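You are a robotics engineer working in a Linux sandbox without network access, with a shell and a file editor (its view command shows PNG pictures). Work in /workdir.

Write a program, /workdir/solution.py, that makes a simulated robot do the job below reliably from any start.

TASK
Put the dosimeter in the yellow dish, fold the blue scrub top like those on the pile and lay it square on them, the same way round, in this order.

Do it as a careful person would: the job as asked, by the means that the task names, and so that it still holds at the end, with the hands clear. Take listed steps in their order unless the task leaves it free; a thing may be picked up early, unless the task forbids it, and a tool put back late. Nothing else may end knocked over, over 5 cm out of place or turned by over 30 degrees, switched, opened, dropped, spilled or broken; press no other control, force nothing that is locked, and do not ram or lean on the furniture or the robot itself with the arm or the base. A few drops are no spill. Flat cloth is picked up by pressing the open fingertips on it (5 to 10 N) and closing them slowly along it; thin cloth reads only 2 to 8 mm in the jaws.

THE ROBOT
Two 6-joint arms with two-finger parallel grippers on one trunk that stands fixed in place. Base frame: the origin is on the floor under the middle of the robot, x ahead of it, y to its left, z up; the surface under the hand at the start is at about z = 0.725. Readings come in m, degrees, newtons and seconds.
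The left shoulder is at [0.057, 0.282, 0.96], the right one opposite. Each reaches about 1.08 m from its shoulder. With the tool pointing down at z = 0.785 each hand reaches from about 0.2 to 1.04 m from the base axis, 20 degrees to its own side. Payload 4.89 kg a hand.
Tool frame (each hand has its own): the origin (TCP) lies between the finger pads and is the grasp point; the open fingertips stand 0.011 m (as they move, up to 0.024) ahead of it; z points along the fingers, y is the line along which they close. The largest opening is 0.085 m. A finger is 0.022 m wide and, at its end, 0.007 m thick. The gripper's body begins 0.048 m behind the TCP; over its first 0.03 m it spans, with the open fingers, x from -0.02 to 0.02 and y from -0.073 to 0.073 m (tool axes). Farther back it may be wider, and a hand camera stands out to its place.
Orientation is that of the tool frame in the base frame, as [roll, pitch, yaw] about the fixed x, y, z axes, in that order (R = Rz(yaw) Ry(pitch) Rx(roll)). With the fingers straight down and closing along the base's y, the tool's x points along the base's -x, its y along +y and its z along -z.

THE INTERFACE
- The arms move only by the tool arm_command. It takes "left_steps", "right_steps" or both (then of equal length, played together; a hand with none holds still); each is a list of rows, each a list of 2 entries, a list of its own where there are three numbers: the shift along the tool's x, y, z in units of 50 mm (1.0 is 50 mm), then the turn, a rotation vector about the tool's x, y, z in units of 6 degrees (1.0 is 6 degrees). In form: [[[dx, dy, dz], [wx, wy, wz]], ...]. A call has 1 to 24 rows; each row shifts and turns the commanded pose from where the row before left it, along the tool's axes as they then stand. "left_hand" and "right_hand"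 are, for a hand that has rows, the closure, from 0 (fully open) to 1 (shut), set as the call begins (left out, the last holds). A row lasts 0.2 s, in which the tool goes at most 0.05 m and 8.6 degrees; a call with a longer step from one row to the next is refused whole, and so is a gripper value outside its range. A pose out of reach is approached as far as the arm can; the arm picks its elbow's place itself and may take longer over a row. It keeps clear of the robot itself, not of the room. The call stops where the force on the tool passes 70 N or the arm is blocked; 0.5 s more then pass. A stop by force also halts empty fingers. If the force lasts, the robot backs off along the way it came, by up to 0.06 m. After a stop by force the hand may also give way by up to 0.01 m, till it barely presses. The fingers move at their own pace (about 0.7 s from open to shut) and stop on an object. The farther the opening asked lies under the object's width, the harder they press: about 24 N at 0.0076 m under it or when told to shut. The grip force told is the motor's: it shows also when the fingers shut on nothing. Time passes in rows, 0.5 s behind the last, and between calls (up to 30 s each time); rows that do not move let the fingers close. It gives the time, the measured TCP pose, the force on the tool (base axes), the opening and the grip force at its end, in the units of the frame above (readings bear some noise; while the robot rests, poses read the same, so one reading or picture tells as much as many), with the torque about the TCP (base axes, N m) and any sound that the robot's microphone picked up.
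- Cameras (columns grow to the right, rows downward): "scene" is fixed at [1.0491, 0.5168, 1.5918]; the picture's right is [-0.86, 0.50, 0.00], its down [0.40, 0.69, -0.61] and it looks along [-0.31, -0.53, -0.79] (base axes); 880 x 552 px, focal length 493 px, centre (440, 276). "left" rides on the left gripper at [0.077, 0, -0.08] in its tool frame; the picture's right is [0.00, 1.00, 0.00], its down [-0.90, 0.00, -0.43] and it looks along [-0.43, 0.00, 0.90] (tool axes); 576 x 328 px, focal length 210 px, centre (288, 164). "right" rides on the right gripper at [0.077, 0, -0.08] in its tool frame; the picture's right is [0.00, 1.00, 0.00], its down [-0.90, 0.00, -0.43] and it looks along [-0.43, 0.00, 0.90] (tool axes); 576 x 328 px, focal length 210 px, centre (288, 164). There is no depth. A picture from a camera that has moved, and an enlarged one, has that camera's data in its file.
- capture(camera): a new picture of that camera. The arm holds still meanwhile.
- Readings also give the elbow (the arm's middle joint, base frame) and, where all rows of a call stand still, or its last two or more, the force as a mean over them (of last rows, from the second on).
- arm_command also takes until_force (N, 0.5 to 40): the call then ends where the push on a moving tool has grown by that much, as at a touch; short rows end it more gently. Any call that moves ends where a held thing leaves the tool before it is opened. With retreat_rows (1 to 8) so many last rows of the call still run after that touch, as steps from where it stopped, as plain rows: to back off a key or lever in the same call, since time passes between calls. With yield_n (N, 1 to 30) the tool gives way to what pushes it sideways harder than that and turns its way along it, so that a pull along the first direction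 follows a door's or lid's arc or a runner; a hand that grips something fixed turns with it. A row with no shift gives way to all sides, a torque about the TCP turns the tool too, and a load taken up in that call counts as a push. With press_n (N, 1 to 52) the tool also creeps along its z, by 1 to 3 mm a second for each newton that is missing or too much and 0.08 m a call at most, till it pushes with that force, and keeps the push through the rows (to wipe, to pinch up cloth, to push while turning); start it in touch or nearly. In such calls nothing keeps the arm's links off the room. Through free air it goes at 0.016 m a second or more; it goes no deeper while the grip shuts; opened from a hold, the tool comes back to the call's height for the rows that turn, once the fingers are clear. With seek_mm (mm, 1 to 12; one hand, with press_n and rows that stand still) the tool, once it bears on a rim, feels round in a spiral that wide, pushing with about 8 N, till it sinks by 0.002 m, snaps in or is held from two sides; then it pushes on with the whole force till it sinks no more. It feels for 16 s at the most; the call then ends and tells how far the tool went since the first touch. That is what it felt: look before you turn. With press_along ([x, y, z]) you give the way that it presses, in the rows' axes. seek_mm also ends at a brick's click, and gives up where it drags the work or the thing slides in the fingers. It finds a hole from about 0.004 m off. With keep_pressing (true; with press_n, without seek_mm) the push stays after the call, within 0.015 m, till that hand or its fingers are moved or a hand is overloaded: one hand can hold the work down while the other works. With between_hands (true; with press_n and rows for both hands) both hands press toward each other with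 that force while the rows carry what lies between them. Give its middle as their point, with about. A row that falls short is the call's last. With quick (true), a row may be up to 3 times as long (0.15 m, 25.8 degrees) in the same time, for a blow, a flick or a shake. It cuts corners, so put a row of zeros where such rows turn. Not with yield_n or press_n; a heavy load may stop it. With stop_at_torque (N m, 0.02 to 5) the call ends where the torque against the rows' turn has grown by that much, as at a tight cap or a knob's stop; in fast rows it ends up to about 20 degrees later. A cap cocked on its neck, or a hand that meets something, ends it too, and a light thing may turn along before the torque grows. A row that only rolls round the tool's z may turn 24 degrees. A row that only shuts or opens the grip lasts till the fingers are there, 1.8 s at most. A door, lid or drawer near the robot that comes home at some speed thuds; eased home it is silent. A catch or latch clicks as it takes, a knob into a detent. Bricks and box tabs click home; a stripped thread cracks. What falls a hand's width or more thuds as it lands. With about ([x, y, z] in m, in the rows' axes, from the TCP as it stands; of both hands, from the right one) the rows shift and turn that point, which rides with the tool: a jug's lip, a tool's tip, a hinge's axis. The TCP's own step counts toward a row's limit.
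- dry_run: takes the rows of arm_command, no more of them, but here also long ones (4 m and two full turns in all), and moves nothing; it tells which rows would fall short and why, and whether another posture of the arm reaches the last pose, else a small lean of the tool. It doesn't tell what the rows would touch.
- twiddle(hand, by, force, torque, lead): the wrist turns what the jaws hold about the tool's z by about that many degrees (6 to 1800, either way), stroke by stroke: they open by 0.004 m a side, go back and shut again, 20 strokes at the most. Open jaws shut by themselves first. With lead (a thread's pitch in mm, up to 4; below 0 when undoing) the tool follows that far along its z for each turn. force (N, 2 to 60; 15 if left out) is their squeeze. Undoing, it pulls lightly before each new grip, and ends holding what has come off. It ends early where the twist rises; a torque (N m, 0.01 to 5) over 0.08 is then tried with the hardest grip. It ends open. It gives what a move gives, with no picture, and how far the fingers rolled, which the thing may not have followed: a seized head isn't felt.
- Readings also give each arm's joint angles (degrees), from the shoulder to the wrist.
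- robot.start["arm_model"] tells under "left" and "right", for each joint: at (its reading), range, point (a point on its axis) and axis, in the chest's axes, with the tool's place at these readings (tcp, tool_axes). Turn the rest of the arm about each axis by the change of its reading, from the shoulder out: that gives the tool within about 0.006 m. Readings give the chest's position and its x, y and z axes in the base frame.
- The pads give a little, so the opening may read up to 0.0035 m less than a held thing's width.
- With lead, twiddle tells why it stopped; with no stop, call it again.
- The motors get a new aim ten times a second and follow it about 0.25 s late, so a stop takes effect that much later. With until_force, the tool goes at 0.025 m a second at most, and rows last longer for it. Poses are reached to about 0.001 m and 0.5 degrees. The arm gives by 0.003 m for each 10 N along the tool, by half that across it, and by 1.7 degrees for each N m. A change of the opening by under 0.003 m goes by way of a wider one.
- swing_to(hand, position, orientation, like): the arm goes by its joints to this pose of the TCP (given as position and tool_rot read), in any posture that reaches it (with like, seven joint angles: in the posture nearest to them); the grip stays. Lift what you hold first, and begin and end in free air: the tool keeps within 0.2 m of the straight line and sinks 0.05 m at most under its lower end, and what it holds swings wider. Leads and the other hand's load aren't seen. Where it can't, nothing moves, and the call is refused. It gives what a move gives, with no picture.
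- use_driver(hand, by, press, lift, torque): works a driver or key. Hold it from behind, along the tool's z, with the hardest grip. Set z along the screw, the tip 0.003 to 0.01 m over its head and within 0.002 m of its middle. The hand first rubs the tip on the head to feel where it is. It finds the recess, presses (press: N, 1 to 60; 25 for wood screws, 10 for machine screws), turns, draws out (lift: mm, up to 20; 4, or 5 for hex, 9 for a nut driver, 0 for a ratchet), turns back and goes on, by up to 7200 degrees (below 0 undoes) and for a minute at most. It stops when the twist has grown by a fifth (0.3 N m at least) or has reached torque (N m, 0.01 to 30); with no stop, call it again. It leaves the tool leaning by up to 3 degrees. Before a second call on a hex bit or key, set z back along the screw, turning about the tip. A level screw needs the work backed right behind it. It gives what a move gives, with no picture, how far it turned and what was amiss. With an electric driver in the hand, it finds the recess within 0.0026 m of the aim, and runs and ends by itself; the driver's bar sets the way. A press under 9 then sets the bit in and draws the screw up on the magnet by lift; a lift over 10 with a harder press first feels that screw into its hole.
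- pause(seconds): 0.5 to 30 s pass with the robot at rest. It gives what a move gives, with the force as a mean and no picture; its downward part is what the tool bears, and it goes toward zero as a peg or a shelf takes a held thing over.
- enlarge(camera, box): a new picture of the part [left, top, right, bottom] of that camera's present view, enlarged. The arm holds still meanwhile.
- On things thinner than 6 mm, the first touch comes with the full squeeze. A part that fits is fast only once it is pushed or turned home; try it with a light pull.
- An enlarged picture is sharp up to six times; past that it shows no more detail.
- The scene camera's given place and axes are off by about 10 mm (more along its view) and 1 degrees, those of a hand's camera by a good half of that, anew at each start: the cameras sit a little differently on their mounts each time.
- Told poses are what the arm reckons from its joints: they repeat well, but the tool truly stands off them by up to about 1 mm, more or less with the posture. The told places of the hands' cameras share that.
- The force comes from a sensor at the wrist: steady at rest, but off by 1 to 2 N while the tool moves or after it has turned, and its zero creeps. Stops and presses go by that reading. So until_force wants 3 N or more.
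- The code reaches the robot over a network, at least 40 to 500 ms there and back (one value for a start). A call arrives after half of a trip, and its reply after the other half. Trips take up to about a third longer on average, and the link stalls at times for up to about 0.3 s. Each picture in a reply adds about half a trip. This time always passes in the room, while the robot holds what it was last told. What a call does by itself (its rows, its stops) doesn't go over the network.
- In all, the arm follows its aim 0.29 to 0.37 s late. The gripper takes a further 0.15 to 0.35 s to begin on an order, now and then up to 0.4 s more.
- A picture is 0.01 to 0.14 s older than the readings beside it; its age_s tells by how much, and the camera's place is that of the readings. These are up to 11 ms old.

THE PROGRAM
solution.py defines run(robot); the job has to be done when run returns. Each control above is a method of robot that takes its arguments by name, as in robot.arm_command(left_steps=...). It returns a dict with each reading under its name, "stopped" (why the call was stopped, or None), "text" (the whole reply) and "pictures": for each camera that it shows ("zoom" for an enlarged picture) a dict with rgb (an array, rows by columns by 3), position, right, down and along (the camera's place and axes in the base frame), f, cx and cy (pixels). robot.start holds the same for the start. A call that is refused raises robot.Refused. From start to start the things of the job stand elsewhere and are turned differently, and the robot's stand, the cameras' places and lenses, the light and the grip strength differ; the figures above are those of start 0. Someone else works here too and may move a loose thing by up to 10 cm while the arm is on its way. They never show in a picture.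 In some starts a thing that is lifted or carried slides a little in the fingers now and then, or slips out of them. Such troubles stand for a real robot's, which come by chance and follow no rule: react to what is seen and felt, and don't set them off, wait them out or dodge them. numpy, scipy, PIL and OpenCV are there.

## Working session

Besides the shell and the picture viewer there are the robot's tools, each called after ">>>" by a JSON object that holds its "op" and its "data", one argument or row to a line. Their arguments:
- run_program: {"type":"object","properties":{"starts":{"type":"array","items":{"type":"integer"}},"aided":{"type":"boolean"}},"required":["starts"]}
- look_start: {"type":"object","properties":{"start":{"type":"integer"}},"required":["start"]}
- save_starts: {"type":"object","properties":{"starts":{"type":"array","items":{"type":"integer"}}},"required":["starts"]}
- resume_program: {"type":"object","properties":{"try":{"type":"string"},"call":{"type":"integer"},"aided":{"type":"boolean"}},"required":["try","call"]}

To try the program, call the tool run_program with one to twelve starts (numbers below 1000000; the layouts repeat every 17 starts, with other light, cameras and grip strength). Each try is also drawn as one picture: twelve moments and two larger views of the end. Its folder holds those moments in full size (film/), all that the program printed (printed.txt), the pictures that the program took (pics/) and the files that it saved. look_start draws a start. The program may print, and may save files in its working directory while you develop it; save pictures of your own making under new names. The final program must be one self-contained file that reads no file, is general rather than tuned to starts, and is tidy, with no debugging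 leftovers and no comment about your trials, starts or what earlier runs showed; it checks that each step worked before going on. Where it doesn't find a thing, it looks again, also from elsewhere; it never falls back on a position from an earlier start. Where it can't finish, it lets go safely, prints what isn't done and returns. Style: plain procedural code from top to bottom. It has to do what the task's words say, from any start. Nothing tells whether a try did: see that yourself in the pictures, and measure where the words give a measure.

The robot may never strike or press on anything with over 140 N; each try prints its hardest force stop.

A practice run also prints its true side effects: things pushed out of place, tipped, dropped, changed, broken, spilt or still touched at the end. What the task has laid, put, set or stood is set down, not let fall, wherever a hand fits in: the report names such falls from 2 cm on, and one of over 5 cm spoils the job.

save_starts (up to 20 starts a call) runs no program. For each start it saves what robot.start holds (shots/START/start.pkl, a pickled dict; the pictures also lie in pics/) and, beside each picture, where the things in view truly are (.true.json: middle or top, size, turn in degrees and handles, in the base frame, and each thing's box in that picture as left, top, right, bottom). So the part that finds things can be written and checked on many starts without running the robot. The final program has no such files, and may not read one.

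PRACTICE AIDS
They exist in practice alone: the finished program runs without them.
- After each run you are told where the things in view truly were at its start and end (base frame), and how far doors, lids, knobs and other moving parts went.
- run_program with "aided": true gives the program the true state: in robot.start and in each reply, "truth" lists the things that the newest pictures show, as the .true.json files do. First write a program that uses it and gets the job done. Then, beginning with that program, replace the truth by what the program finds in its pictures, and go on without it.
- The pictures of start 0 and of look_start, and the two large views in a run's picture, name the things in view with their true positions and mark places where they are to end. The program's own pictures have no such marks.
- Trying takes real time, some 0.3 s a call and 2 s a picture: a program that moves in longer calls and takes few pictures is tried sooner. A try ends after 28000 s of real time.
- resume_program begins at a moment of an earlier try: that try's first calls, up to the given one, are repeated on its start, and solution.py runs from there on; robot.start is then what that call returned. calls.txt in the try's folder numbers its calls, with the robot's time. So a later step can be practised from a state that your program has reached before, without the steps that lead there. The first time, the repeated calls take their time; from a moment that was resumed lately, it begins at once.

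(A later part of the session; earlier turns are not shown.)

View /workdir/pics/s.png

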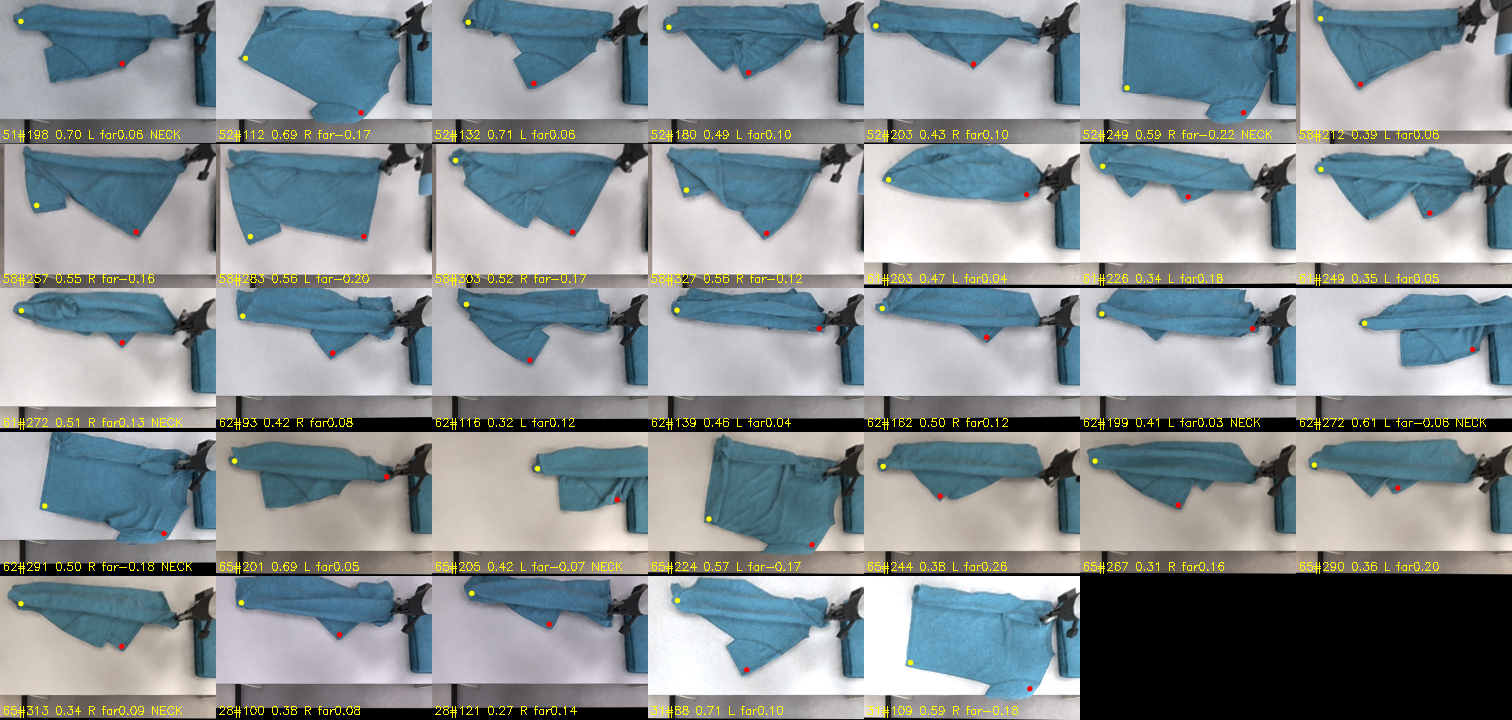

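```bash
cd /workdir/dev; wc -l a_base.py b_see.py c_dosimeter.py d_cloth.py; cat a_base.py
```

```text
  356 a_base.py
  230 b_see.py
  140 c_dosimeter.py
  504 d_cloth.py
 1230 total
"""Put the dosimeter in the dish, then spread, fold and pile the scrub top.

A hand's pose is six numbers: the TCP's x, y, z, the lean of the fingers away from straight
down (degrees toward +x and toward +y) and the yaw (degrees; 0 closes along y, camera behind).
"""
import itertools
import time

import cv2
import numpy as np
from scipy import ndimage
from scipy.optimize import least_squares
from scipy.spatial import cKDTree
from scipy.spatial.transform import Rotation

TABLE = 0.725
HANDS = ("left", "right")
SIDE = {"left": 1, "right": -1}
OTHER = {"left": "right", "right": "left"}
FOOT = {"left": np.array([0.06, 0.42]), "right": np.array([0.06, -0.42])}
SHOULDER_Z, UPPER_ARM, ELBOW_WIDTH, FOREARM = 0.96, 0.425, 0.17, 0.392
WRIST_OFFSET, WRIST_LINK, TOOL_LENGTH = 0.134, 0.1, 0.242
FULL_OPENING, FINGERTIP, FINGER_WIDTH = 0.085, 0.022, 0.022
CAMERA = np.array([0.077, 0, -0.08])
BRISK = 0.42
DOSIMETER_SIZE, DOSIMETER_HEIGHT, DISH_HEIGHT, DISH_FLOOR = (0.032, 0.056), 0.017, 0.022, 0.004
PILE_HEIGHT = 0.039

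state = {}


class Trouble(Exception):
    """A step has not worked."""


class OutOfReach(Trouble):
    """The arms cannot take up the poses that a step needs."""


# ---------------------------------------------------------------- geometry

def unit(degrees):
    return np.array([np.cos(np.radians(degrees)), np.sin(np.radians(degrees))])


def heading(vector):
    return float(np.degrees(np.arctan2(vector[1], vector[0])))


def wrap(degrees, period=360.0):
    return (degrees + period / 2) % period - period / 2


def length(vector):
    return float(np.linalg.norm(vector))


def make_pose(xy, z, yaw=0.0, lean=(0.0, 0.0)):
    return np.array([xy[0], xy[1], z, lean[0], lean[1], yaw], float)


def tool_axes(pose):
    lean, yaw = (cv2.Rodrigues(np.radians(turn))[0] for turn in ([pose[4], -pose[3], 0.0], [0.0, 0.0, pose[5]]))
    return lean @ yaw * [-1, 1, -1]


def tip_pose(point, yaw, lean):
    """The pose that has the fingertips at this point, with their lowest corner at its height."""
    pose = make_pose(point, point[2], yaw, lean)
    axes = tool_axes(pose)
    pose[:3] += [0, 0, FINGER_WIDTH / 2 * abs(axes[2, 0])] - FINGERTIP * axes[:, 2]
    return pose


def tip_of(pose):
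    return pose[:3] + FINGERTIP * tool_axes(pose)[:, 2]


def bearing(hand, xy):
    return heading(np.asarray(xy[:2]) - FOOT[hand])


def arm_posture(hand, pose):
    """Spare reach, wrist bend and roll at this pose, and the places of the arm's joints from the TCP back."""
    mirror = np.array([1, SIDE[hand], 1])
    axes = tool_axes(pose)
    x, z = axes[:, 0] * mirror, axes[:, 2] * mirror
    shoulder = np.append(FOOT["left"], SHOULDER_Z)
    wrist = pose[:3] * mirror - TOOL_LENGTH * z - shoulder
    pan = np.arctan2(wrist[1], wrist[0]) + np.arcsin(WRIST_OFFSET / max(length(wrist[:2]), WRIST_OFFSET))
    out, across = np.array([np.cos(pan), np.sin(pan), 0]), np.array([-np.sin(pan), np.cos(pan), 0])
    pitch = np.arctan2(z @ out, -z[2])
    link = out * np.cos(pitch) + [0, 0, np.sin(pitch)]
    forearm_end = wrist - WRIST_LINK * link + WRIST_OFFSET * across
    stretch = length(forearm_end)
    rise = np.arctan2(forearm_end[2], forearm_end @ out) + np.arccos(
        np.clip((UPPER_ARM ** 2 + stretch ** 2 - FOREARM ** 2) / (2 * UPPER_ARM * stretch), -1, 1))
    elbow = UPPER_ARM * (out * np.cos(rise) + [0, 0, np.sin(rise)])
    roll = np.degrees(np.arctan2(x @ np.cross(z, link), -x @ link))
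    expected = SIDE[hand] * pose[5] - np.degrees(pan)
    joints = np.array([wrist + TOOL_LENGTH * z, wrist, wrist - WRIST_LINK * link, forearm_end, elbow,
                       elbow - ELBOW_WIDTH * across, -WRIST_OFFSET * across])
    return {"spare": UPPER_ARM + FOREARM - stretch, "bend": np.degrees(np.arcsin(z @ across)),
            "roll": expected + wrap(roll - expected), "joints": (joints + shoulder) * mirror,
            "camera": pose[:3] + axes @ CAMERA}


def over_pile(point, margin):
    return "pile" in state and cv2.pointPolygonTest(corners(state["pile"], margin).astype(np.float32), point[:2], False) > 0


def reachable(hand, pose, spare=0.012):
    posture = arm_posture(hand, pose)
    return (spare < posture["spare"] < 0.6 and abs(posture["bend"]) < 66 and abs(posture["roll"]) < 168
            and posture["joints"][3, 2] > TABLE + 0.125
            and ("bench" not in state or posture["joints"][:, 1].max() < state["bench"]["end"] + 0.065)
            and posture["camera"][2] > TABLE + 0.045 + 0.025 * over_pile(posture["camera"], 0.025))


def clearance(postures):
    """How far the two arms stay from each other, each taken as a chain of balls from its camera to its shoulder."""
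    balls = [np.vstack([each["camera"], each["joints"][2], resampled(each["joints"], 0.04)[2:]]) for each in postures]
    radii = [np.interp(range(len(chain)), (0, 1, 18, 21), (0.03, 0.055, 0.055, 0.08)) for chain in balls]
    return (np.linalg.norm(balls[0][:, None] - balls[1], axis=2) - radii[0][:, None] - radii[1]).min()


def best_poses(choices):
    """For each hand one of its (cost, place, yaw, lean) choices: the cheapest in reach that keep the arms apart."""
    within = {hand: [] for hand in choices}
    for hand, found in within.items():
        for cost, point, yaw, lean in sorted(choices[hand], key=lambda choice: choice[0]):
            pose = tip_pose(point, yaw, lean)
            if reachable(hand, pose):
                found.append((cost, pose, arm_posture(hand, pose)))
            if len(found) == 30:
                break
        if not found:
            raise OutOfReach(f"the {hand} hand cannot reach {np.round(point, 2)}")
    best, lowest = None, np.inf
    for picks in itertools.product(*within.values()):
        costs, poses, postures = zip(*picks)
        if sum(costs) < lowest:
            room = clearance(postures) if len(picks) == 2 else np.inf
            cost = sum(costs) + 1000 * max(0.036 - room, 0)
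            if room > 0.025 and cost < lowest:
                best, lowest = dict(zip(within, poses)), cost
    if best is None:
        raise OutOfReach("the arms would be in each other's way")
    return best


def grip_choices(hand, xy, z, closing, turns=(0,), roll_to_come=0.0):
    """Ways to set both fingertips down at a place, closing along this direction or one turned from it."""
    choices = []
    for yaw, turn, lean in itertools.product(wrap(closing - 90, 180) + np.array([-180, 0, 180]), turns, range(-36, 37, 6)):
        rolls = np.abs(yaw + turn - bearing(hand, xy) + np.array([0, roll_to_come]))
        cost = abs(lean) + abs(turn) + rolls.sum() / 12 + 2 * max(rolls.max() - 150, 0)
        choices.append((cost, np.append(xy, z), yaw + turn, lean * unit(yaw + turn)))
    return choices


def carry_choices(hand, point, yaw, lean):
    """Ways to have the fingertips at a point in the air with about this yaw and lean."""
    outward = bearing(hand, point)
    return [(more + abs(aside) / 4 + abs(turn), point, yaw + turn, lean + more * unit(outward + aside))
            for more in range(0, 121, 6) for aside in (0, -40, 40) for turn in (0, -30, 30, -60, 60)
            if more or not aside]


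# ---------------------------------------------------------------- motion

def reading(hand, name):
    return state["reply"][f"{hand}_{name}"]


def pose_of(hand):
    axes = Rotation.from_euler("xyz", reading(hand, "tool_rot"), degrees=True).as_matrix()
    lean = np.degrees(np.arccos(np.clip(-axes[2, 2], -1, 1))) * unit(heading(axes[:, 2]))
    pose = np.concatenate([reading(hand, "position"), lean, [0.0]])
    twist = tool_axes(pose).T @ axes
    joints = reading(hand, "joint angles")
    expected = SIDE[hand] * (joints[-1] - joints[0])
    pose[5] = expected + wrap(-heading(twist[:, 0]) - expected)
    return pose


def shifted(pose, dx=0.0, dy=0.0, dz=0.0):
    return pose + [dx, dy, dz, 0, 0, 0]


def above(hand, pose, height):
    """A pose over this one, and a little nearer to the arm so that it is in reach as well."""
    return shifted(pose, *(-1.8 * height ** 2 * unit(bearing(hand, pose))), height)


def command(rows, opening=None, **options):
    arguments = {f"{hand}_steps": steps for hand, steps in rows.items()}
    for hand, width in (opening or {}).items():
        arguments[f"{hand}_hand"] = float(np.clip(1 - width / FULL_OPENING, 0, 1))
    try:
        state["reply"] = state["robot"].arm_command(**arguments, **options)
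    except state["robot"].Refused as refusal:
        return f"the move was refused ({refusal})"
    return state["reply"]["stopped"]


def move(ways, speed=0.24, opening=None, **options):
    """Take each named hand through its pose or list of poses; gives why it stopped short, if it did."""
    ways = {hand: np.vstack([pose_of(hand), way]) for hand, way in ways.items()}
    quick = speed > 0.245
    most_shift, most_turn = speed * 0.2, 16.0 if quick else 8.0
    samples = {hand: [way[0]] for hand, way in ways.items()}
    for leg in range(max(len(way) for way in ways.values()) - 1):
        legs = {hand: way[min(leg + 1, len(way) - 1)] - samples[hand][-1] for hand, way in ways.items()}
        count = int(np.ceil(max(max(length(d[:3]) / most_shift, (length(d[3:5]) + abs(d[5])) / most_turn, 1)
                                for d in legs.values())))
        for hand, difference in legs.items():
            begin = samples[hand][-1]
            samples[hand] += [begin + difference * (k + 1) / count for k in range(count)]
    rows = {hand: [] for hand in ways}
    for hand, poses in samples.items():
        frames = [tool_axes(pose) for pose in poses]
        for k in range(len(poses) - 1):
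            shift = frames[k].T @ (poses[k + 1][:3] - poses[k][:3])
            turn = Rotation.from_matrix(frames[k].T @ frames[k + 1]).as_rotvec(degrees=True)
            rows[hand].append([(shift / 0.05).tolist(), (turn / 6).tolist()])
    if quick:
        options["quick"] = True
    for first in range(0, max(len(steps) for steps in rows.values()), 24):
        stopped = command({hand: steps[first:first + 24] for hand, steps in rows.items()},
                          opening if first == 0 else None, **options)
        if stopped:
            return stopped
        for hand, poses in samples.items():
            if length(pose_of(hand)[:3] - poses[:first + 25][-1][:3]) > 0.03:
                return f"the {hand} hand fell short"
    return None


def set_fingers(opening, rows=1, **options):
    return command({hand: [[[0, 0, 0], [0, 0, 0]]] * rows for hand in opening}, opening, **options)


def rest_pose(hand):
    return make_pose([0.42, 0.42 * SIDE[hand]], TABLE + 0.36)


# ---------------------------------------------------------------- pictures

def corrected(picture, mount):
    """The picture with its camera's place and axes put right by the mount's error (m, radians)."""
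    axes = np.column_stack([picture["right"], picture["down"], picture["along"]])
    return {"rgb": picture["rgb"], "f": picture["f"], "middle": np.array([picture["cx"], picture["cy"]]) - 0.5,
            "position": picture["position"] + axes @ mount[:3],
            "axes": axes @ Rotation.from_rotvec(mount[3:]).as_matrix()}


def raw_picture(camera):
    return state["robot"].capture(camera=camera)["pictures"][camera]


def raw_close_up(camera, view, point, radius):
    """An enlarged picture of what lies within the radius round a point of the camera's present view."""
    size = np.array(view["rgb"].shape[1::-1])
    half = np.clip(view["f"] * radius / length(point - view["position"]), 28, size[1] / 2) * size / size[1]
    middle = np.clip(to_pixels(view, point), half, size - half)
    box = np.round(np.concatenate([middle - half, middle + half])).astype(int).tolist()
    return state["robot"].enlarge(camera=camera, box=box)["pictures"]["zoom"]


def look(camera):
    return corrected(raw_picture(camera), state["mount"][camera])


def look_closer(camera, view, point, radius):
    return corrected(raw_close_up(camera, view, point, radius), state["mount"][camera])


def to_pixels(view, points):
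    local = (np.asarray(points) - view["position"]) @ view["axes"]
    return view["middle"] + view["f"] * local[..., :2] / np.maximum(local[..., 2:], 1e-3)


def rays(view, pixels):
    flat = (np.asarray(pixels, float) - view["middle"]) / view["f"]
    return np.concatenate([flat, np.ones_like(flat[..., :1])], -1) @ view["axes"].T


def to_level(view, pixels, z):
    """Where the pixels' lines of sight meet the level plane at height z."""
    ray = rays(view, pixels)
    return view["position"][:2] + ray[..., :2] * (z - view["position"][2]) / np.minimum(ray[..., 2:], -1e-3)


def viewing_pose(hand, target, distance, yaw=0.0, lean=(0.0, 0.0), spot=(0.0, -0.1)):
    """A pose from which the target shows at this spot of the picture (right, down; in focal lengths)."""
    sight = np.array([-0.43, 0, 0.90]) + spot[0] * np.array([0, 1, 0]) + spot[1] * np.array([-0.90, 0, -0.43])
    offset = CAMERA + distance * sight / length(sight)
    for extra in range(0, 90, 4):
        pose = make_pose([0, 0], 0, yaw, np.asarray(lean) + extra * unit(bearing(hand, target)))
        pose[:3] = target - tool_axes(pose) @ offset
        if reachable(hand, pose, 0.015):
            return pose
    raise Trouble(f"the {hand} hand cannot look at {np.round(target, 2)}")


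def yellow_mask(rgb):
    red, green, blue = cv2.GaussianBlur(rgb, (0, 0), 0.6).astype(float).transpose(2, 0, 1)
    return np.minimum(red, green) - blue > 0.3 * red + 12


def yellow_patches(view, z):
    """The yellow patches of a picture as level rectangles at height z."""
    mask = yellow_mask(view["rgb"])
    labels, count = ndimage.label(ndimage.binary_dilation(mask, iterations=3))
    patches = []
    for label in range(1, count + 1):
        pixels = np.argwhere(mask & (labels == label))[:, ::-1]
        if len(pixels) < 25:
            continue
        centre, size, angle = cv2.minAreaRect((to_level(view, pixels, z) * 1000).astype(np.float32))
        patches.append({"centre": np.array(centre) / 1000, "z": z, "size": np.sort(size) / 1000,
                        "along": angle if size[0] > size[1] else angle + 90})
    return patches


def find_yellow(view, z, size, slack):
    """The patch on the bench that is nearest to this size, or None."""
    misfit = lambda patch: np.abs(patch["size"] / size - 1).max()
    patches = [patch for patch in yellow_patches(view, z) if misfit(patch) < slack
               and 0.5 < patch["centre"][0] < 1.15 and abs(patch["centre"][1]) < 0.98]
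    return min(patches, key=misfit, default=None)


def find_dosimeter(view):
    """The dosimeter's yellow label, on the bench or else on the pile, or None."""
    for floor in (0, PILE_HEIGHT):
        label = find_yellow(view, TABLE + floor + DOSIMETER_HEIGHT, [0.028, 0.049], 0.25)
        if label and over_pile(label["centre"], 0) == bool(floor):
            return label
    return None


def find_dish(view):
    return find_yellow(view, TABLE + DISH_HEIGHT, [0.1, 0.12], 0.15)


def holds_dosimeter(view, dish):
    """Whether the dosimeter's case and display, which are not yellow, show in the dish and clear of its rim."""
    steps = np.linspace(-0.43, 0.43, 87)
    shares = np.stack(np.meshgrid(steps, steps), -1)
    points = place({"origin": dish["centre"], "heading": dish["along"]}, shares * dish["size"])
    red, _, blue = sample(view, view["rgb"], points, TABLE + DISH_HEIGHT).transpose(2, 0, 1)
    yellowness = (red - blue) / (red + blue + 1)
    dull = (yellowness < 0.45 * np.median(yellowness)) & (red < 1.1 * np.median(red))
    return dull.mean() > 0.015 and np.abs(shares[dull].mean(0)).max() < 0.3
```

```bash
cd /workdir/dev; sed -n 1,420p d_cloth.py
```

```text
# ---------------------------------------------------------------- holding cloth

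NARROW, WIDE, THINNEST = 0.035, 0.06, 0.0009
ANY_WAY = (0, -20, 20, -40, 40, -60, 60, 90)
REACH = np.array([(0.1, 1.025), (0.2, 1.078), (0.3, 1.088), (0.4, 1.072), (0.6, 1.02), (0.8, 0.915)])


def right_end(span=0.69):
    """The y at which the right hand works on cloth of this span: beside the pile, and with room for the left hand."""
    return max(corners(state["pile"])[:, 1].max() + 0.065, min(state["bench"]["end"] - 0.07 - span, 0.005))


def tips():
    return {hand: tip_of(pose_of(hand)) for hand in HANDS if hand in state["holding"]}


def facing(points):
    """The direction ahead of the line between the left and the right hand's place."""
    return wrap(heading(points["left"] - points["right"]) - 90) if len(points) == 2 else 0.0


def span_of(points):
    return length(points["left"][:2] - points["right"][:2])


def within_reach(hand, point):
    """The point, drawn in toward the arm's foot as far as the hand's reach at that height asks."""
    out = point[:2] - FOOT[hand]
    return np.append(FOOT[hand] + out * min(np.interp(point[2] - TABLE, *REACH.T) / length(out), 1), point[2])


def stations_between(first, last):
    """Places for the fingertips on their way, in reach and no farther apart than the cloth between them allows."""
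    turn = facing(last) - facing(first)
    count = int(np.ceil(max(*(length(last[hand] - first[hand]) / 0.19 for hand in last), abs(turn) / 28, 1)))
    for share in np.linspace(0, 1, count + 1)[1:]:
        points = {hand: first[hand] + share * (last[hand] - first[hand]) for hand in last}
        if len(points) == 2:
            middle, span = sum(points.values()) / 2, span_of(first) + share * (span_of(last) - span_of(first))
            for hand, point in points.items():
                point[:2] = middle[:2] + span / 2 * unit(facing(first) + share * turn + 90 * SIDE[hand])
            for _ in range(30):
                pull = (points["left"] - points["right"]) * max(1 - span / span_of(points), 0) / 2
                points = {hand: within_reach(hand, point - SIDE[hand] * pull) for hand, point in points.items()}
        yield {hand: within_reach(hand, point) for hand, point in points.items()}


def check_hold():
    for hand in state["holding"]:
        if reading(hand, "finger_gap") < THINNEST:
            raise Trouble(f"the {hand} hand has no hold on the cloth")


def carry(stations, speed=0.24, turns=None, last_lean=(0.0, 0.0)):
    """Take the fingertips that hold the cloth through stations; the fingers turn with the line between the hands."""
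    steps = [tips()]
    for station in stations:
        steps += stations_between(steps[-1], {hand: np.add(point, [0, 0, TABLE]) for hand, point in station.items()})
    ways = {hand: [pose_of(hand)] for hand in steps[0]}
    for number, points in enumerate(steps[1:], 1):
        turned = {hand: facing(points) - facing(steps[0]) + (turns or {}).get(hand, 0) * min(2 * number / len(steps), 1)
                  for hand in points}
        lean = np.multiply(last_lean, max(number + 3 - len(steps), 0) / 2)
        choices = {hand: carry_choices(hand, point, ways[hand][0][5] + turned[hand], lean) for hand, point in points.items()}
        for hand, pose in best_poses(choices).items():
            ways[hand].append(pose)
    stopped = move({hand: way[1:] for hand, way in ways.items()}, speed)
    check_hold()
    if stopped:
        raise Trouble(f"the cloth could not be carried: {stopped}")


def pinch(spots, opening=NARROW, turns=ANY_WAY, roll_to_come=0.0, level=TABLE, thickness=THINNEST):
    """Press each named hand's fingertips on the cloth at its (place, closing direction), close them and lift a little.

    A hand that then holds less than the thickness smooths its pleat out and pinches again.
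    """
    drawn_back = 0.012 * (opening / FULL_OPENING) ** 3
    grips = best_poses({hand: grip_choices(hand, point, level - drawn_back, closing, turns, roll_to_come)
                        for hand, (point, closing) in spots.items()})
    move({hand: above(hand, grip, 0.13) for hand, grip in grips.items()}, BRISK, dict.fromkeys(grips, opening))
    stopped = move({hand: [shifted(grip, dz=dz) for dz in (0.035, 0.014, 0.004, 0)] for hand, grip in grips.items()})
    if stopped:
        raise Trouble(f"the fingers do not get down to the cloth: {stopped}")
    state["holding"] |= set(grips)
    for again in range(3):
        if again:
            move({hand: shifted(grip, dz=drawn_back + 0.002) for hand, grip in grips.items()}, 0.06)
            set_fingers(dict.fromkeys(grips, opening))
            move(grips)
        for width in np.linspace(opening, 0, 1 + again + round(opening / 0.03))[1:]:
            set_fingers(dict.fromkeys(grips, width), 2, press_n=7 + 1.5 * again)
        move({hand: above(hand, grip, 0.028) for hand, grip in grips.items()}, 0.06)
        grips = {hand: grip for hand, grip in grips.items() if reading(hand, "finger_gap") < thickness}
        if not grips:
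            break
    check_hold()


def let_go(*hands):
    """Open these hands, draw them back along their fingers and lift them."""
    ways = {}
    for hand in hands:
        back = shifted(pose_of(hand), *(-0.04 * tool_axes(pose_of(hand))[:, 2]))
        ways[hand] = [pose_of(hand)] * 4 + [(pose_of(hand) + back) / 2, back, above(hand, back, 0.1)]
    move(ways, opening={hand: NARROW for hand in hands})
    state["holding"] -= set(hands)


# ---------------------------------------------------------------- spreading and folding

FOLDED, HEM_TO_FOLD = 0.37, 0.286


def look_at_cloth():
    """The loose cloth's outline, with the view and the hand that took it."""
    hand = "right" if "left" in state["holding"] else "left"
    y = right_end() + (0.355 if hand == "left" else 0.075)
    pose = make_pose([bench_edge(y) + 0.02, y], TABLE + 0.54, 0, (9, 0))
    while not reachable(hand, pose):
        pose[3:5] += 2 * unit(bearing(hand, pose) + 25)
    view = view_from(hand, pose)
    outline = find_loose_cloth(view)
    if outline is None or len(on_bench(outline)[0]) < 100:
        raise Trouble("the scrub top is nowhere to be seen")
    return {"outline": outline, "view": view, "hand": hand}


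def look_for_neckline(top, z):
    closer = look_closer(top["hand"], top["view"], np.append(place(top, (0, 0.07)), z), 0.14)
    return find_neckline(closer, top, z)


def inside_tip(outline, index, depth=0.024):
    """A place just inside the outline at a tip, and the direction in which the tip points."""
    pointing = wrap(heading(directions(outline, 20)[index]) - 90)
    return outline[index] - depth * unit(pointing), pointing


def tip_toward(outline, degrees, lead=0.0):
    """The tip of the outline, on the bench and in the left hand's reach, that lies farthest in this direction."""
    usable = (np.linalg.norm(outline - FOOT["left"], axis=1) < 1.02) & (outline[:, 0] > bench_edge(outline[:, 1]) + 0.01)
    return inside_tip(outline, np.argmax(np.where(usable, outline @ unit(degrees) + lead, -np.inf)))


def free_corner(outline):
    """The cloth's near right tip; where it is drawn out, a corner that trails toward the robot comes first."""
    x, y = outline.T
    trailing = (np.minimum(np.roll(x, 25), np.roll(x, -25)) - x > 0.015) & (np.ptp(y) > 0.42) & (y > y.min() + 0.08)
    return tip_toward(outline, -153, 0.16 * trailing)


def first_on_cloth(outline, hand, points, depth=0.02):
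    """The first of these points that lies this deep in the outline, on the bench and in the hand's reach."""
    contour = (outline * 1000).astype(np.float32)
    for point in points:
        if (cv2.pointPolygonTest(contour, point * 1000, True) > depth * 1000
                and length(point - FOOT[hand]) < 1.0 and point[0] > bench_edge(point[1]) + 0.02):
            return point
    raise OutOfReach(f"the {hand} hand finds no place to take the top")


def draw_out(pointing):
    """Lift the cloth clear with the left hand and lay it down at full length; gives the tip at its other end."""
    tail, way = np.array([bench_edge(right_end()) + 0.11, right_end() + 0.015]), unit(70)
    turn = wrap(70 - pointing)
    if abs(pose_of("left")[5] + turn) > 140:
        turn -= 360 * np.sign(turn)
    carry([{"left": (*(tips()["left"][:2] + tail) / 2, 0.4)}, {"left": (*(tail - 0.08 * way), 0.8)}], 0.33,
          {"left": np.clip(turn, -140 - pose_of("left")[5], 140 - pose_of("left")[5])})
    carry([{"left": (*(tail + 0.44 * way), 0.17)}, {"left": (*(tail + 0.72 * way), 0.02)}])
    outline = look_at_cloth()["outline"]
    return inside_tip(outline, np.argmax(np.linalg.norm(outline - tips()["left"][:2], axis=1)))


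def farthest(hand, y, up):
    """The greatest x that the hand's fingertips get to at this y and this height over the bench."""
    return FOOT[hand][0] + np.sqrt(np.interp(up, *REACH.T) ** 2 - (y - FOOT[hand][1]) ** 2)


def hang_before_bench(up):
    """Lift the cloth till it hangs before the bench, and stretch it between the hands; gives their span."""
    span = span_of(tips())
    ys = {"right": right_end(span) + 0.045, "left": right_end(span) + 0.035 + span}
    carry([{hand: (*tip[:2], up / 3) for hand, tip in tips().items()},
           {hand: (bench_edge(y) - 0.12, y, up) for hand, y in ys.items()}], 0.33)
    away = tips()["right"] - tips()["left"]
    move({"right": shifted(pose_of("right"), *(0.14 * away / length(away)))}, 0.03, until_force=3)
    check_hold()
    return 0.97 * span_of(tips())


def drag_over_edge(span, depth):
    """Draw this much of the hanging cloth over the bench's edge, which smooths it, and lower the hands."""
    ys = {"right": right_end(span), "left": right_end(span) + span}
    first, drawn, last = {}, {}, {}
    for hand, y in ys.items():
        choices = [(bench_edge(y) + depth - 0.7 * (up - 0.03), y, up) for up in np.arange(0.05, 0.5, 0.01)]
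        first[hand] = (bench_edge(y) - 0.04, y, 0.2)
        drawn[hand] = next(point for point in choices if point[0] < farthest(hand, *point[1:]))
        last[hand] = (min(bench_edge(y) + depth, farthest(hand, y, 0) - 0.02), y, 0.015)
    carry([first, drawn, drawn, last])


def drag_flat(span, depth):
    """Draw the hanging cloth over the bench's edge with low hands; gives the middle between them, headed back."""
    y = right_end(span)
    right = np.array([min(bench_edge(y) + depth, farthest("right", y, 0) - 0.01), y])
    slant = -np.degrees(min(2 * (bench_edge(y) + depth - right[0]), 0.08) / span)
    ends = {"right": right, "left": right + span * unit(90 + slant)}
    way = ends["left"][0] - bench_edge(ends["left"][1])
    carry([{hand: (*(end - back * unit(slant)), up) for hand, end in ends.items()}
           for back, up in ((way + 0.06, 0.12), (way - 0.05, 0.06), (0.04, 0.04), (0, 0.012))])
    return {"origin": sum(tips().values())[:2] / 2, "heading": facing(tips()) + 180}


def near_sleeve(top, hand):
    """The outermost place on the top's near sleeve or shoulder that this hand can pinch, and the way its edge runs."""
    line = [(-out, np.interp(out, *HALF_TOP[2:7].T) + inside)
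            for out in np.arange(0.3, 0.14, -0.01) for inside in (0.02, 0.026, 0.032, 0.038)]
    return first_on_cloth(top["outline"], hand, place(top, line)), top["heading"] + 58


def lay_out():
    """Lay the cloth out from the two tips that the hands hold; gives the top's likeliest place."""
    drag_over_edge(hang_before_bench(0.6), 0.54)
    let_go("left")
    return fit_top(look_at_cloth())


def turn_over(top):
    """Change the right hand over to the near sleeve, or else to a free corner, and take the left end again."""
    sleeve_shows = top["score"] > 0.65
    aim = place(top, (-0.22, 0.11)) if sleeve_shows else free_corner(top["outline"])[0]
    too_far = length(aim - FOOT["right"]) - 0.97
    if too_far > 0:
        x, y, _ = tips()["right"]
        carry([{"right": (x, y, 0.08)}, {"right": (x, y - min(0.03 + 1.5 * too_far, 0.38), PILE_HEIGHT + 0.025)}])
        top = fit_top(look_at_cloth())
    let_go("right")
    pinch({"right": near_sleeve(top, "right") if sleeve_shows else free_corner(top["outline"])})
    x, y, _ = tips()["right"]
    carry([{"right": (x + 0.1, y - 0.18, 0.1)}])
    pinch({"left": tip_toward(look_at_cloth()["outline"], 115)})


def trails_on_right(outline):
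    return outline[np.argmax(outline @ unit(170)), 1] < outline[:, 1].mean()


def open_out():
    """Work the cloth until its collar and one sleeve lie flat and face up, the other sleeve in the right hand."""
    tip = free_corner(look_at_cloth()["outline"])
    pinch({"left": tip})
    pinch({"right": draw_out(tip[1])})
    for turns in range(4):
        top = lay_out()
        if top["score"] > 0.48 and look_for_neckline(top, TABLE + 0.004):
            return top
        if turns == 3 or (turns and top["score"] < 0.65 and not trails_on_right(top["outline"])):
            break
        turn_over(top)
    raise Trouble("the top does not open out")


def spread_from_sleeves(top):
    """Lay the top face down with its hem toward the robot, and take it by the hem's corners."""
    pinch({"left": near_sleeve(top, "left")})
    span = hang_before_bench(0.62)
    drag_over_edge(span, TOP_LENGTH + 0.055 - np.interp(span / 2, *HALF_TOP[2:7].T))
    let_go(*HANDS)
    outline = look_at_cloth()["outline"]
    ends = {hand: outline[np.argmax(outline @ unit(153 * SIDE[hand]))] for hand in HANDS}
    if abs(span_of(ends) - 2 * HALF_BODY) > 0.09:
        raise Trouble("the top's hem does not lie open")
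    inward = {hand: unit(facing(ends) - 53 * SIDE[hand]) for hand in HANDS}
    pinch({hand: (first_on_cloth(outline, hand, end + np.outer(np.arange(0.034, 0.06, 0.003), inward[hand]), 0.016),
                  facing(ends) + 90) for hand, end in ends.items()})


def far_edge(top, outline):
    """The top's frame set on the middle of the straight edge that lies about at its origin, and that edge's length."""
    points = local(top, outline)
    edge = points[(np.abs(points[:, 0]) < 0.16) & (np.abs(points[:, 1]) < 0.09)]
    if len(edge) < 100:
        raise Trouble("the top does not lie where it was laid")
    slope, down = np.polyfit(*edge.T, 1)
    top = {"origin": place(top, (0, down)), "heading": top["heading"] + np.degrees(slope)}
    points = local(top, outline)
    across = points[points[:, 1] > -0.06, 0]
    return dict(top, origin=place(top, ((across.min() + across.max()) / 2, 0)), width=np.ptp(across))


def spread_from_hem():
    """Lay the top's lower part face up and flat, and take it at both ends of the line that it is folded on."""
    hem = drag_flat(hang_before_bench(0.72), 0.43)
    let_go("left")
    outline = look_at_cloth()["outline"]
    hem = far_edge(hem, outline)
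    if abs(hem["width"] - 2 * HALF_BODY) > 0.08:
        raise Trouble("the top does not lie flat from its hem")
    for hand in HANDS:
        line = [(-SIDE[hand] * out, -HEM_TO_FOLD) for out in np.arange(0.27, 0.12, -0.003)]
        spot = first_on_cloth(outline, hand, place(hem, line))
        if hand in state["holding"]:
            let_go(hand)
        pinch({hand: (spot, hem["heading"])}, (NARROW + WIDE) / 2)


def fold_in_two():
    """Lay the top face up, collar toward the robot, with its lower part under it; gives its fold's place."""
    fold = drag_flat(hang_before_bench(0.44), FOLDED + 0.015)
    let_go(*HANDS)
    return fold


def measure_folded(fold):
    """The half folded top's place by its neckline, and the place of its fold."""
    seen = look_at_cloth()
    fold = far_edge(fold, seen["outline"])
    top = look_for_neckline(dict(seen, origin=place(fold, (0, -FOLDED)), heading=fold["heading"]), TABLE + 0.012)
    if top is None:
        raise Trouble("the collar does not show on the half folded top")
    aside, down = local(fold, top["origin"])
    if abs(aside) > 0.035 or abs(down + FOLDED) > 0.03 or abs(fold["width"] - 2 * HALF_BODY - 0.02) > 0.06:
        raise Trouble("the top is not folded straight")
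    return dict(top, length=-down), fold


# ---------------------------------------------------------------- the pile

PILE_MAP = np.stack(np.meshgrid(np.arange(0.19, -0.19, -CELL), np.arange(-0.05, 0.41, CELL)), -1)


def push_pile(distance):
    """Slide the pile to its left, or to its right if the distance is negative, by its lowest garment."""
    pile, side = state["pile"], np.sign(distance)
    way = unit(pile["heading"] + 90 * side)
    point = place(pile, (-side * (pile["width"] / 2 + 0.009), pile["length"] / 2 + 0.005))
    for ahead in range(0, 22, 3):
        z = TABLE - 0.001 + 0.6 * WIDE * np.radians(ahead)
        touch = tip_pose(np.append(point, z), pile["heading"] - 90 * side, 22 * way + ahead * unit(pile["heading"]))
        if reachable("right", shifted(touch, *(-0.02 * way))) and reachable("right", shifted(touch, *(abs(distance) * way))):
            break
    first = shifted(touch, *(-0.014 * way))
    over = shifted(first, *(-0.008 * way), 0.035)
    move({"right": [above("right", shifted(over, *(-0.02 * way)), 0.12), over]}, opening={"right": WIDE})
    if not move({"right": first}, 0.04, until_force=4):
        move({"right": shifted(touch, *(abs(distance) * way))}, 0.05)
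    back = shifted(pose_of("right"), *(-0.014 * way))
    move({"right": [back, above("right", shifted(back, *(-0.02 * way)), 0.12)]}, 0.1)
    state["pile"] = dict(pile, origin=pile["origin"] + way * max((back - first)[:2] @ way, 0))


def bring_pile_in_reach():
    """Look where the pile is, and slide it toward the left hand until that reaches its right edge."""
    for _ in range(4):
        pile = measure_pile()
        shifts = np.arange(0, 0.4, 0.005)
        corner = place(pile, np.outer(shifts, (1, 0)) + (0.022 - pile["width"] / 2, pile["length"] - 0.023))
        lacking = shifts[np.argmax(np.linalg.norm(corner - FOOT["left"], axis=1) < REACH[:, 1].max())]
        if lacking == 0:
            return
        state.setdefault("pile's place", middle_of(pile)[:2])
        push_pile(lacking + 0.06)
    raise Trouble("the pile does not come into the left hand's reach")


def put_pile_back():
    """Slide the pile back to where it was found, if it was slid away from there."""
    if "pile's place" not in state:
        return
    for _ in range(3):
        push_pile(local(state["pile"], state["pile's place"])[0])
        seen = find_pile(look_at_pile()) or state["pile"]
        origin = middle_of(seen)[:2] + state["pile"]["length"] / 2 * unit(seen["heading"])
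        state["pile"] = dict(state["pile"], origin=origin, heading=seen["heading"])
        if abs(local(state["pile"], state["pile's place"])[0]) < 0.02:
            del state["pile's place"]
            return
    raise Trouble("the pile does not go back to its place")


def lay_on_pile(top, fold):
    """Take the top along one of its long fold lines, and lay it on the pile with both sides folded under."""
    pile = state["pile"]
    half, over_hem = pile["width"] / 2, max(2 * top["length"] - TOP_LENGTH + 0.01, 0.085)
    spots = {"left": place(fold, (half + 0.007, -0.026)), "right": place(top, (half + 0.005, over_hem))}
    pinch({hand: (spot, top["heading"] + 90) for hand, spot in spots.items()}, WIDE,
          (0, -15, 15, -30, 30, -45, 45), 190, TABLE + 0.002, thickness=0.0042)
    between = (pile["length"] + top["length"] - span_of(spots)) / 2 - 0.024

    def slack_span(up):
        return span_of(spots) - 0.06 * max(up - 0.35, 0)

    def lifted(aside, up, turn=0):
        right = tips()["right"][:2] + [0, aside]
        return {"right": (*right, up), "left": (*(right + slack_span(up) * unit(facing(spots) + 90 + turn)), up)}

    def station(along, up):
        return {hand: (*place(pile, (along - half, between + SIDE[hand] * slack_span(up) / 2)), PILE_HEIGHT + up)
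                for hand in HANDS}

    flank, end = half + 0.006 + HALF_BODY - WIDE / 2, 2 * half - 0.025
    carry([lifted(0.05, 0.12), lifted(0.12, 0.3), lifted(0.12, flank + 0.2, 20), station(0.32, flank + 0.19)],
          turns={"right": min(-28 - pose_of("right")[5], 0)})
    carry([station(0.32, flank + 0.16), station(0.16, flank), station(0.06, flank - 0.045), station(-0.013, flank - 0.045)], 0.2)
    carry([station(-0.008, flank - 0.085), station(0.03, end - 0.022), station(end / 2, end / 2), station(end - 0.04, 0.045),
           station(end, 0.022)], 0.2, last_lean=45 * unit(pile["heading"] - 90))
    let_go(*HANDS)


def scan_pile():
    """A close-up of the pile, and how far the cloth stands over the pile's own height all over PILE_MAP."""
    views = [look_closer("right", look_at_pile(shift), middle_of(state["pile"]), 0.25)
             for shift in ((0, 0), (-0.08, 0.06), (-0.05, -0.08))]
    return views[0], cloth_heights(views, place(state["pile"], PILE_MAP)) - PILE_HEIGHT
```

```bash
cd /workdir/dev; sed -n 420,510p d_cloth.py; cat x3.py; cat build.sh; cat dbg.py
```

```text
def check_on_pile():
    pile, (view, heights) = state["pile"], scan_pile()
    aside, short = np.abs(PILE_MAP[..., 0]) - pile["width"] / 2, pile["length"] - PILE_MAP[..., 1]
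    outside = np.max([aside, -short, -PILE_MAP[..., 1] - 0.005], 0)
    body = (outside < -0.017) & (PILE_MAP[..., 1] > 0.07) & (short - aside > 0.06)
    neck = find_neckline(view, pile, TABLE + PILE_HEIGHT + 0.016)
    if np.sum(heights[outside > 0.02] >= -PILE_HEIGHT) * CELL ** 2 > 0.0001:
        raise Trouble("the top sticks out from the pile")
    if np.sum(heights[body] < 0.003) * CELL ** 2 > 0.0003:
        raise Trouble("the top does not cover the pile")
    if np.percentile(heights[body], 99) > 0.052:
        raise Trouble("the top does not lie smooth")
    if neck is None or np.abs(local(pile, neck["origin"])).max() > 0.022:
        raise Trouble("the top's collar does not show where the others' do")


# ---------------------------------------------------------------- the job

ATTEMPTS, LAST_BEGINNING = 10, 12000


def put_down():
    """Free both hands; cloth that is still held is first laid on the free part of the bench."""
    state["holding"] = set([hand for hand in tips() if reading(hand, "finger_gap") >= THINNEST][:1])
    for hand in HANDS:
        if hand not in state["holding"]:
            lift = np.clip(TABLE + 0.16 - pose_of(hand)[2], 0, 0.12)
            move({hand: [pose_of(hand)] * 3 + [above(hand, pose_of(hand), lift), rest_pose(hand)]}, opening={hand: WIDE})
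    for hand, tip in tips().items():
        if tip[2] > TABLE + 0.08 or over_pile(tip, 0):
            y = right_end() + 0.25 + 0.12 * SIDE[hand]
            carry([{hand: (*tip[:2], max(tip[2] - TABLE, 0.5))}]
                  + [{hand: (bench_edge(y) + inward, y, up)} for inward, up in ((0.05, 0.78), (0.14, 0.72), (0.36, 0.04))])
        let_go(hand)


def clear_pile():
    """Take the top off the pile, if it lies there."""
    inside = ndimage.distance_transform_edt(scan_pile()[1] > 0.007) * CELL
    if inside.max() > 0.03:
        spot = place(state["pile"], PILE_MAP.reshape(-1, 2)[inside.argmax()])
        pinch({"right": (spot, 90)}, level=TABLE + PILE_HEIGHT + 0.008)
        put_down()


def fold_and_pile_top():
    for attempt in range(1, ATTEMPTS + 1):
        try:
            if attempt > 1:
                put_down()
                clear_pile()
                put_pile_back()
            measure_pile()
            spread_from_sleeves(open_out())
            spread_from_hem()
            fold = fold_in_two()
            bring_pile_in_reach()
            lay_on_pile(*measure_folded(fold))
            check_on_pile()
            return
        except Trouble as trouble:
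            if attempt == ATTEMPTS or time.monotonic() - state["began"] > LAST_BEGINNING:
                raise
            print(f"Folding anew, since {trouble}.")


def run(robot):
    state.clear()
    state.update(robot=robot, reply=robot.start, began=time.monotonic(), holding=set(),
                 mount={hand: np.zeros(6) for hand in HANDS})
    undone = "The dosimeter is not in the dish and the scrub top is not folded"
    try:
        put_dosimeter_in_dish(look_round())
        undone = "The scrub top does not lie neatly folded on the pile"
        fold_and_pile_top()
        print("The dosimeter is in the dish, and the scrub top lies folded on the pile.")
    except Trouble as trouble:
        print(f"{undone}: {trouble}.")
    for step in (put_down, put_pile_back, put_down):
        try:
            step()
        except Trouble as trouble:
            print(f"In leaving the bench, {trouble}.")
LIMIT = 5600
def run(robot):
    try:
        _run(robot); peek('end')
        if '<< check_on_pile' in open('log.txt').read():
            h = ndimage.gaussian_filter(np.maximum(scan_pile()[1], 0), 4)
            spot = place(state["pile"], PILE_MAP.reshape(-1, 2)[h.argmax()]); log('pat', spot, h.max())
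            g = best_poses({'right': grip_choices('right', spot, TABLE + PILE_HEIGHT + 0.008, 45, (0, 20, -20))})['right']
            move({'right': [above('right', g, 0.14), shifted(g, dz=0.045)]}, opening={'right': 0.025})
            move({'right': g}, 0.04, until_force=5)
            move({'right': [shifted(g, dz=0.045), above('right', g, 0.14)]})
            log('<< lay_on_pile again'); check_on_pile()
    except Exception:
        log(traceback.format_exc())
        print(traceback.format_exc()[-100:])
#!/bin/sh
cd /workdir/dev; cat a_base.py b_see.py c_dosimeter.py d_cloth.py dbg.py "$@" > ../solution.py; python3 -m pyflakes ../solution.py 2>/dev/null; python3 -m py_compile ../solution.py


# ---- DEBUG
import time, pickle, json, traceback
T0 = time.time()
np.set_printoptions(precision=3, suppress=True, linewidth=200, legacy='1.25')
def log(*a):
    with open('log.txt', 'a') as f:
        print('[%6.1f %5.0f]' % (state['reply']['t'], time.time() - T0), *a, file=f)
def bump():
    state['calls'] = state.get('calls', 0) + 1
    return state['calls']
_command, _raw_close_up, _corrected = command, raw_close_up, corrected
def command(rows, opening=None, **options):
    t0 = time.time(); s0 = state['reply']['t']
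    st = _command(rows, opening, **options)
    r = state['reply']
    log('call%d %dr %.1fs' % (bump(), len(next(iter(rows.values()))), r['t'] - s0),
        ' '.join('%s %s F%s g%.4f' % (h[0], np.round(pose_of(h), 3).tolist()[:3] + np.round(pose_of(h)[3:]).astype(int).tolist(), r[h + '_force'], r[h + '_finger_gap']) for h in rows), options or '', 'STOP ' + st if st else '')
    if st: log('   TEXT', r['text'][:400].replace('\n', ' | '))
    return st
def keep(picture, camera, r):
    n = bump()
    for t in r.get('truth') or []:
        state.setdefault('truth', {})[t['name']] = t
    top = [t for t in r.get('truth') or [] if t['name'] == 'blue scrub top' and state.get('cloth')]
    log('pic%d' % n, camera, *[(t['own_corners'], t['neck'], t['lies_open'], t['top_z']) for t in top])
    small = dict(picture, rgb=cv2.imencode('.png', picture['rgb'])[1])
    pickle.dump({'picture': small, 'camera': camera, 'state': {k: v for k, v in state.items() if k not in ('robot', 'reply')}}, open('v%03d_%s.pkl' % (n, camera), 'wb'))
    return picture
def raw_picture(camera):
    r = state["robot"].capture(camera=camera)
    return keep(r["pictures"][camera], camera, r)
def raw_close_up(camera, *a):
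    return keep(_raw_close_up(camera, *a), camera + 'Z', {})
def peek(why):
    log('peek', why); raw_picture('scene')
def traced(name):
    f = globals()[name]
    def g(*a, **k):
        short = lambda x: {k: short(v) for k, v in x.items() if k not in ('rgb', 'axes', 'view')} if isinstance(x, dict) else '..' if isinstance(x, np.ndarray) and x.size > 12 else round(x, 3) if isinstance(x, float) else [short(v) for v in x] if isinstance(x, (tuple, list)) else x
        log('>>', name, *short(a))
        r = f(*a, **k)
        log('<<', name, short(r))
        return r
    globals()[name] = g
for _n in 'locate calibrate holds_dosimeter carry_dosimeter lower_until_touch look_at_cloth draw_out drag_over_edge hang_before_bench drag_flat far_edge fit_top near_sleeve open_out spread_from_sleeves spread_from_hem fold_in_two measure_folded push_pile put_down find_neckline turn_over lay_on_pile pinch find_pile find_bench check_on_pile clear_pile put_pile_back'.split():
    traced(_n)
_carry = carry
def carry(*a, **k):
    _carry(*a, **k)
    if traceback.extract_stack()[-2].name == 'lay_on_pile': peek('lay')
def _init(self, *a):
    Exception.__init__(self, *a); log('TROUBLE', *a)
    if state.get('cloth'): peek('trouble')
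Trouble.__init__ = _init
_run, _open_out = run, open_out
class Enough(Exception): pass
LIMIT = 1500
def open_out():
    state['cloth'] = True
    if time.time() - T0 > LIMIT:
        look_at_cloth(); raise Enough()
    return _open_out()
def begin(robot):
    state.update(holding=set(), robot=robot, reply=robot.start, mount={c: np.zeros(6) for c in ('left', 'right', 'scene')})
def run(robot):
    try:
        _run(robot); peek('end')
    except Exception:
        log(traceback.format_exc())
        print(traceback.format_exc()[-100:])
LAYOUTS = {0: [0.847, -0.222], 1: [0.854, -0.203], 2: [0.815, -0.097], 3: [0.82, -0.289], 4: [0.786, -0.095], 5: [0.927, -0.194], 7: [0.822, -0.468], 8: [0.793, -0.143], 9: [0.912, -0.308], 10: [0.854, -0.153], 12: [0.833, -0.094], 13: [0.828, -0.488], 14: [0.871, -0.14], 15: [0.785, -0.094], 6: [0.87, -0.21], 11: [0.9, -0.17], 16: [0.86, -0.075]}
def variant(table):
    c = place(state['pile'], (0, 0.18))
    k = min(table, key=lambda k: length(c - LAYOUTS[k]))
    state.update(table[k]); log('variant', k, table[k])
```

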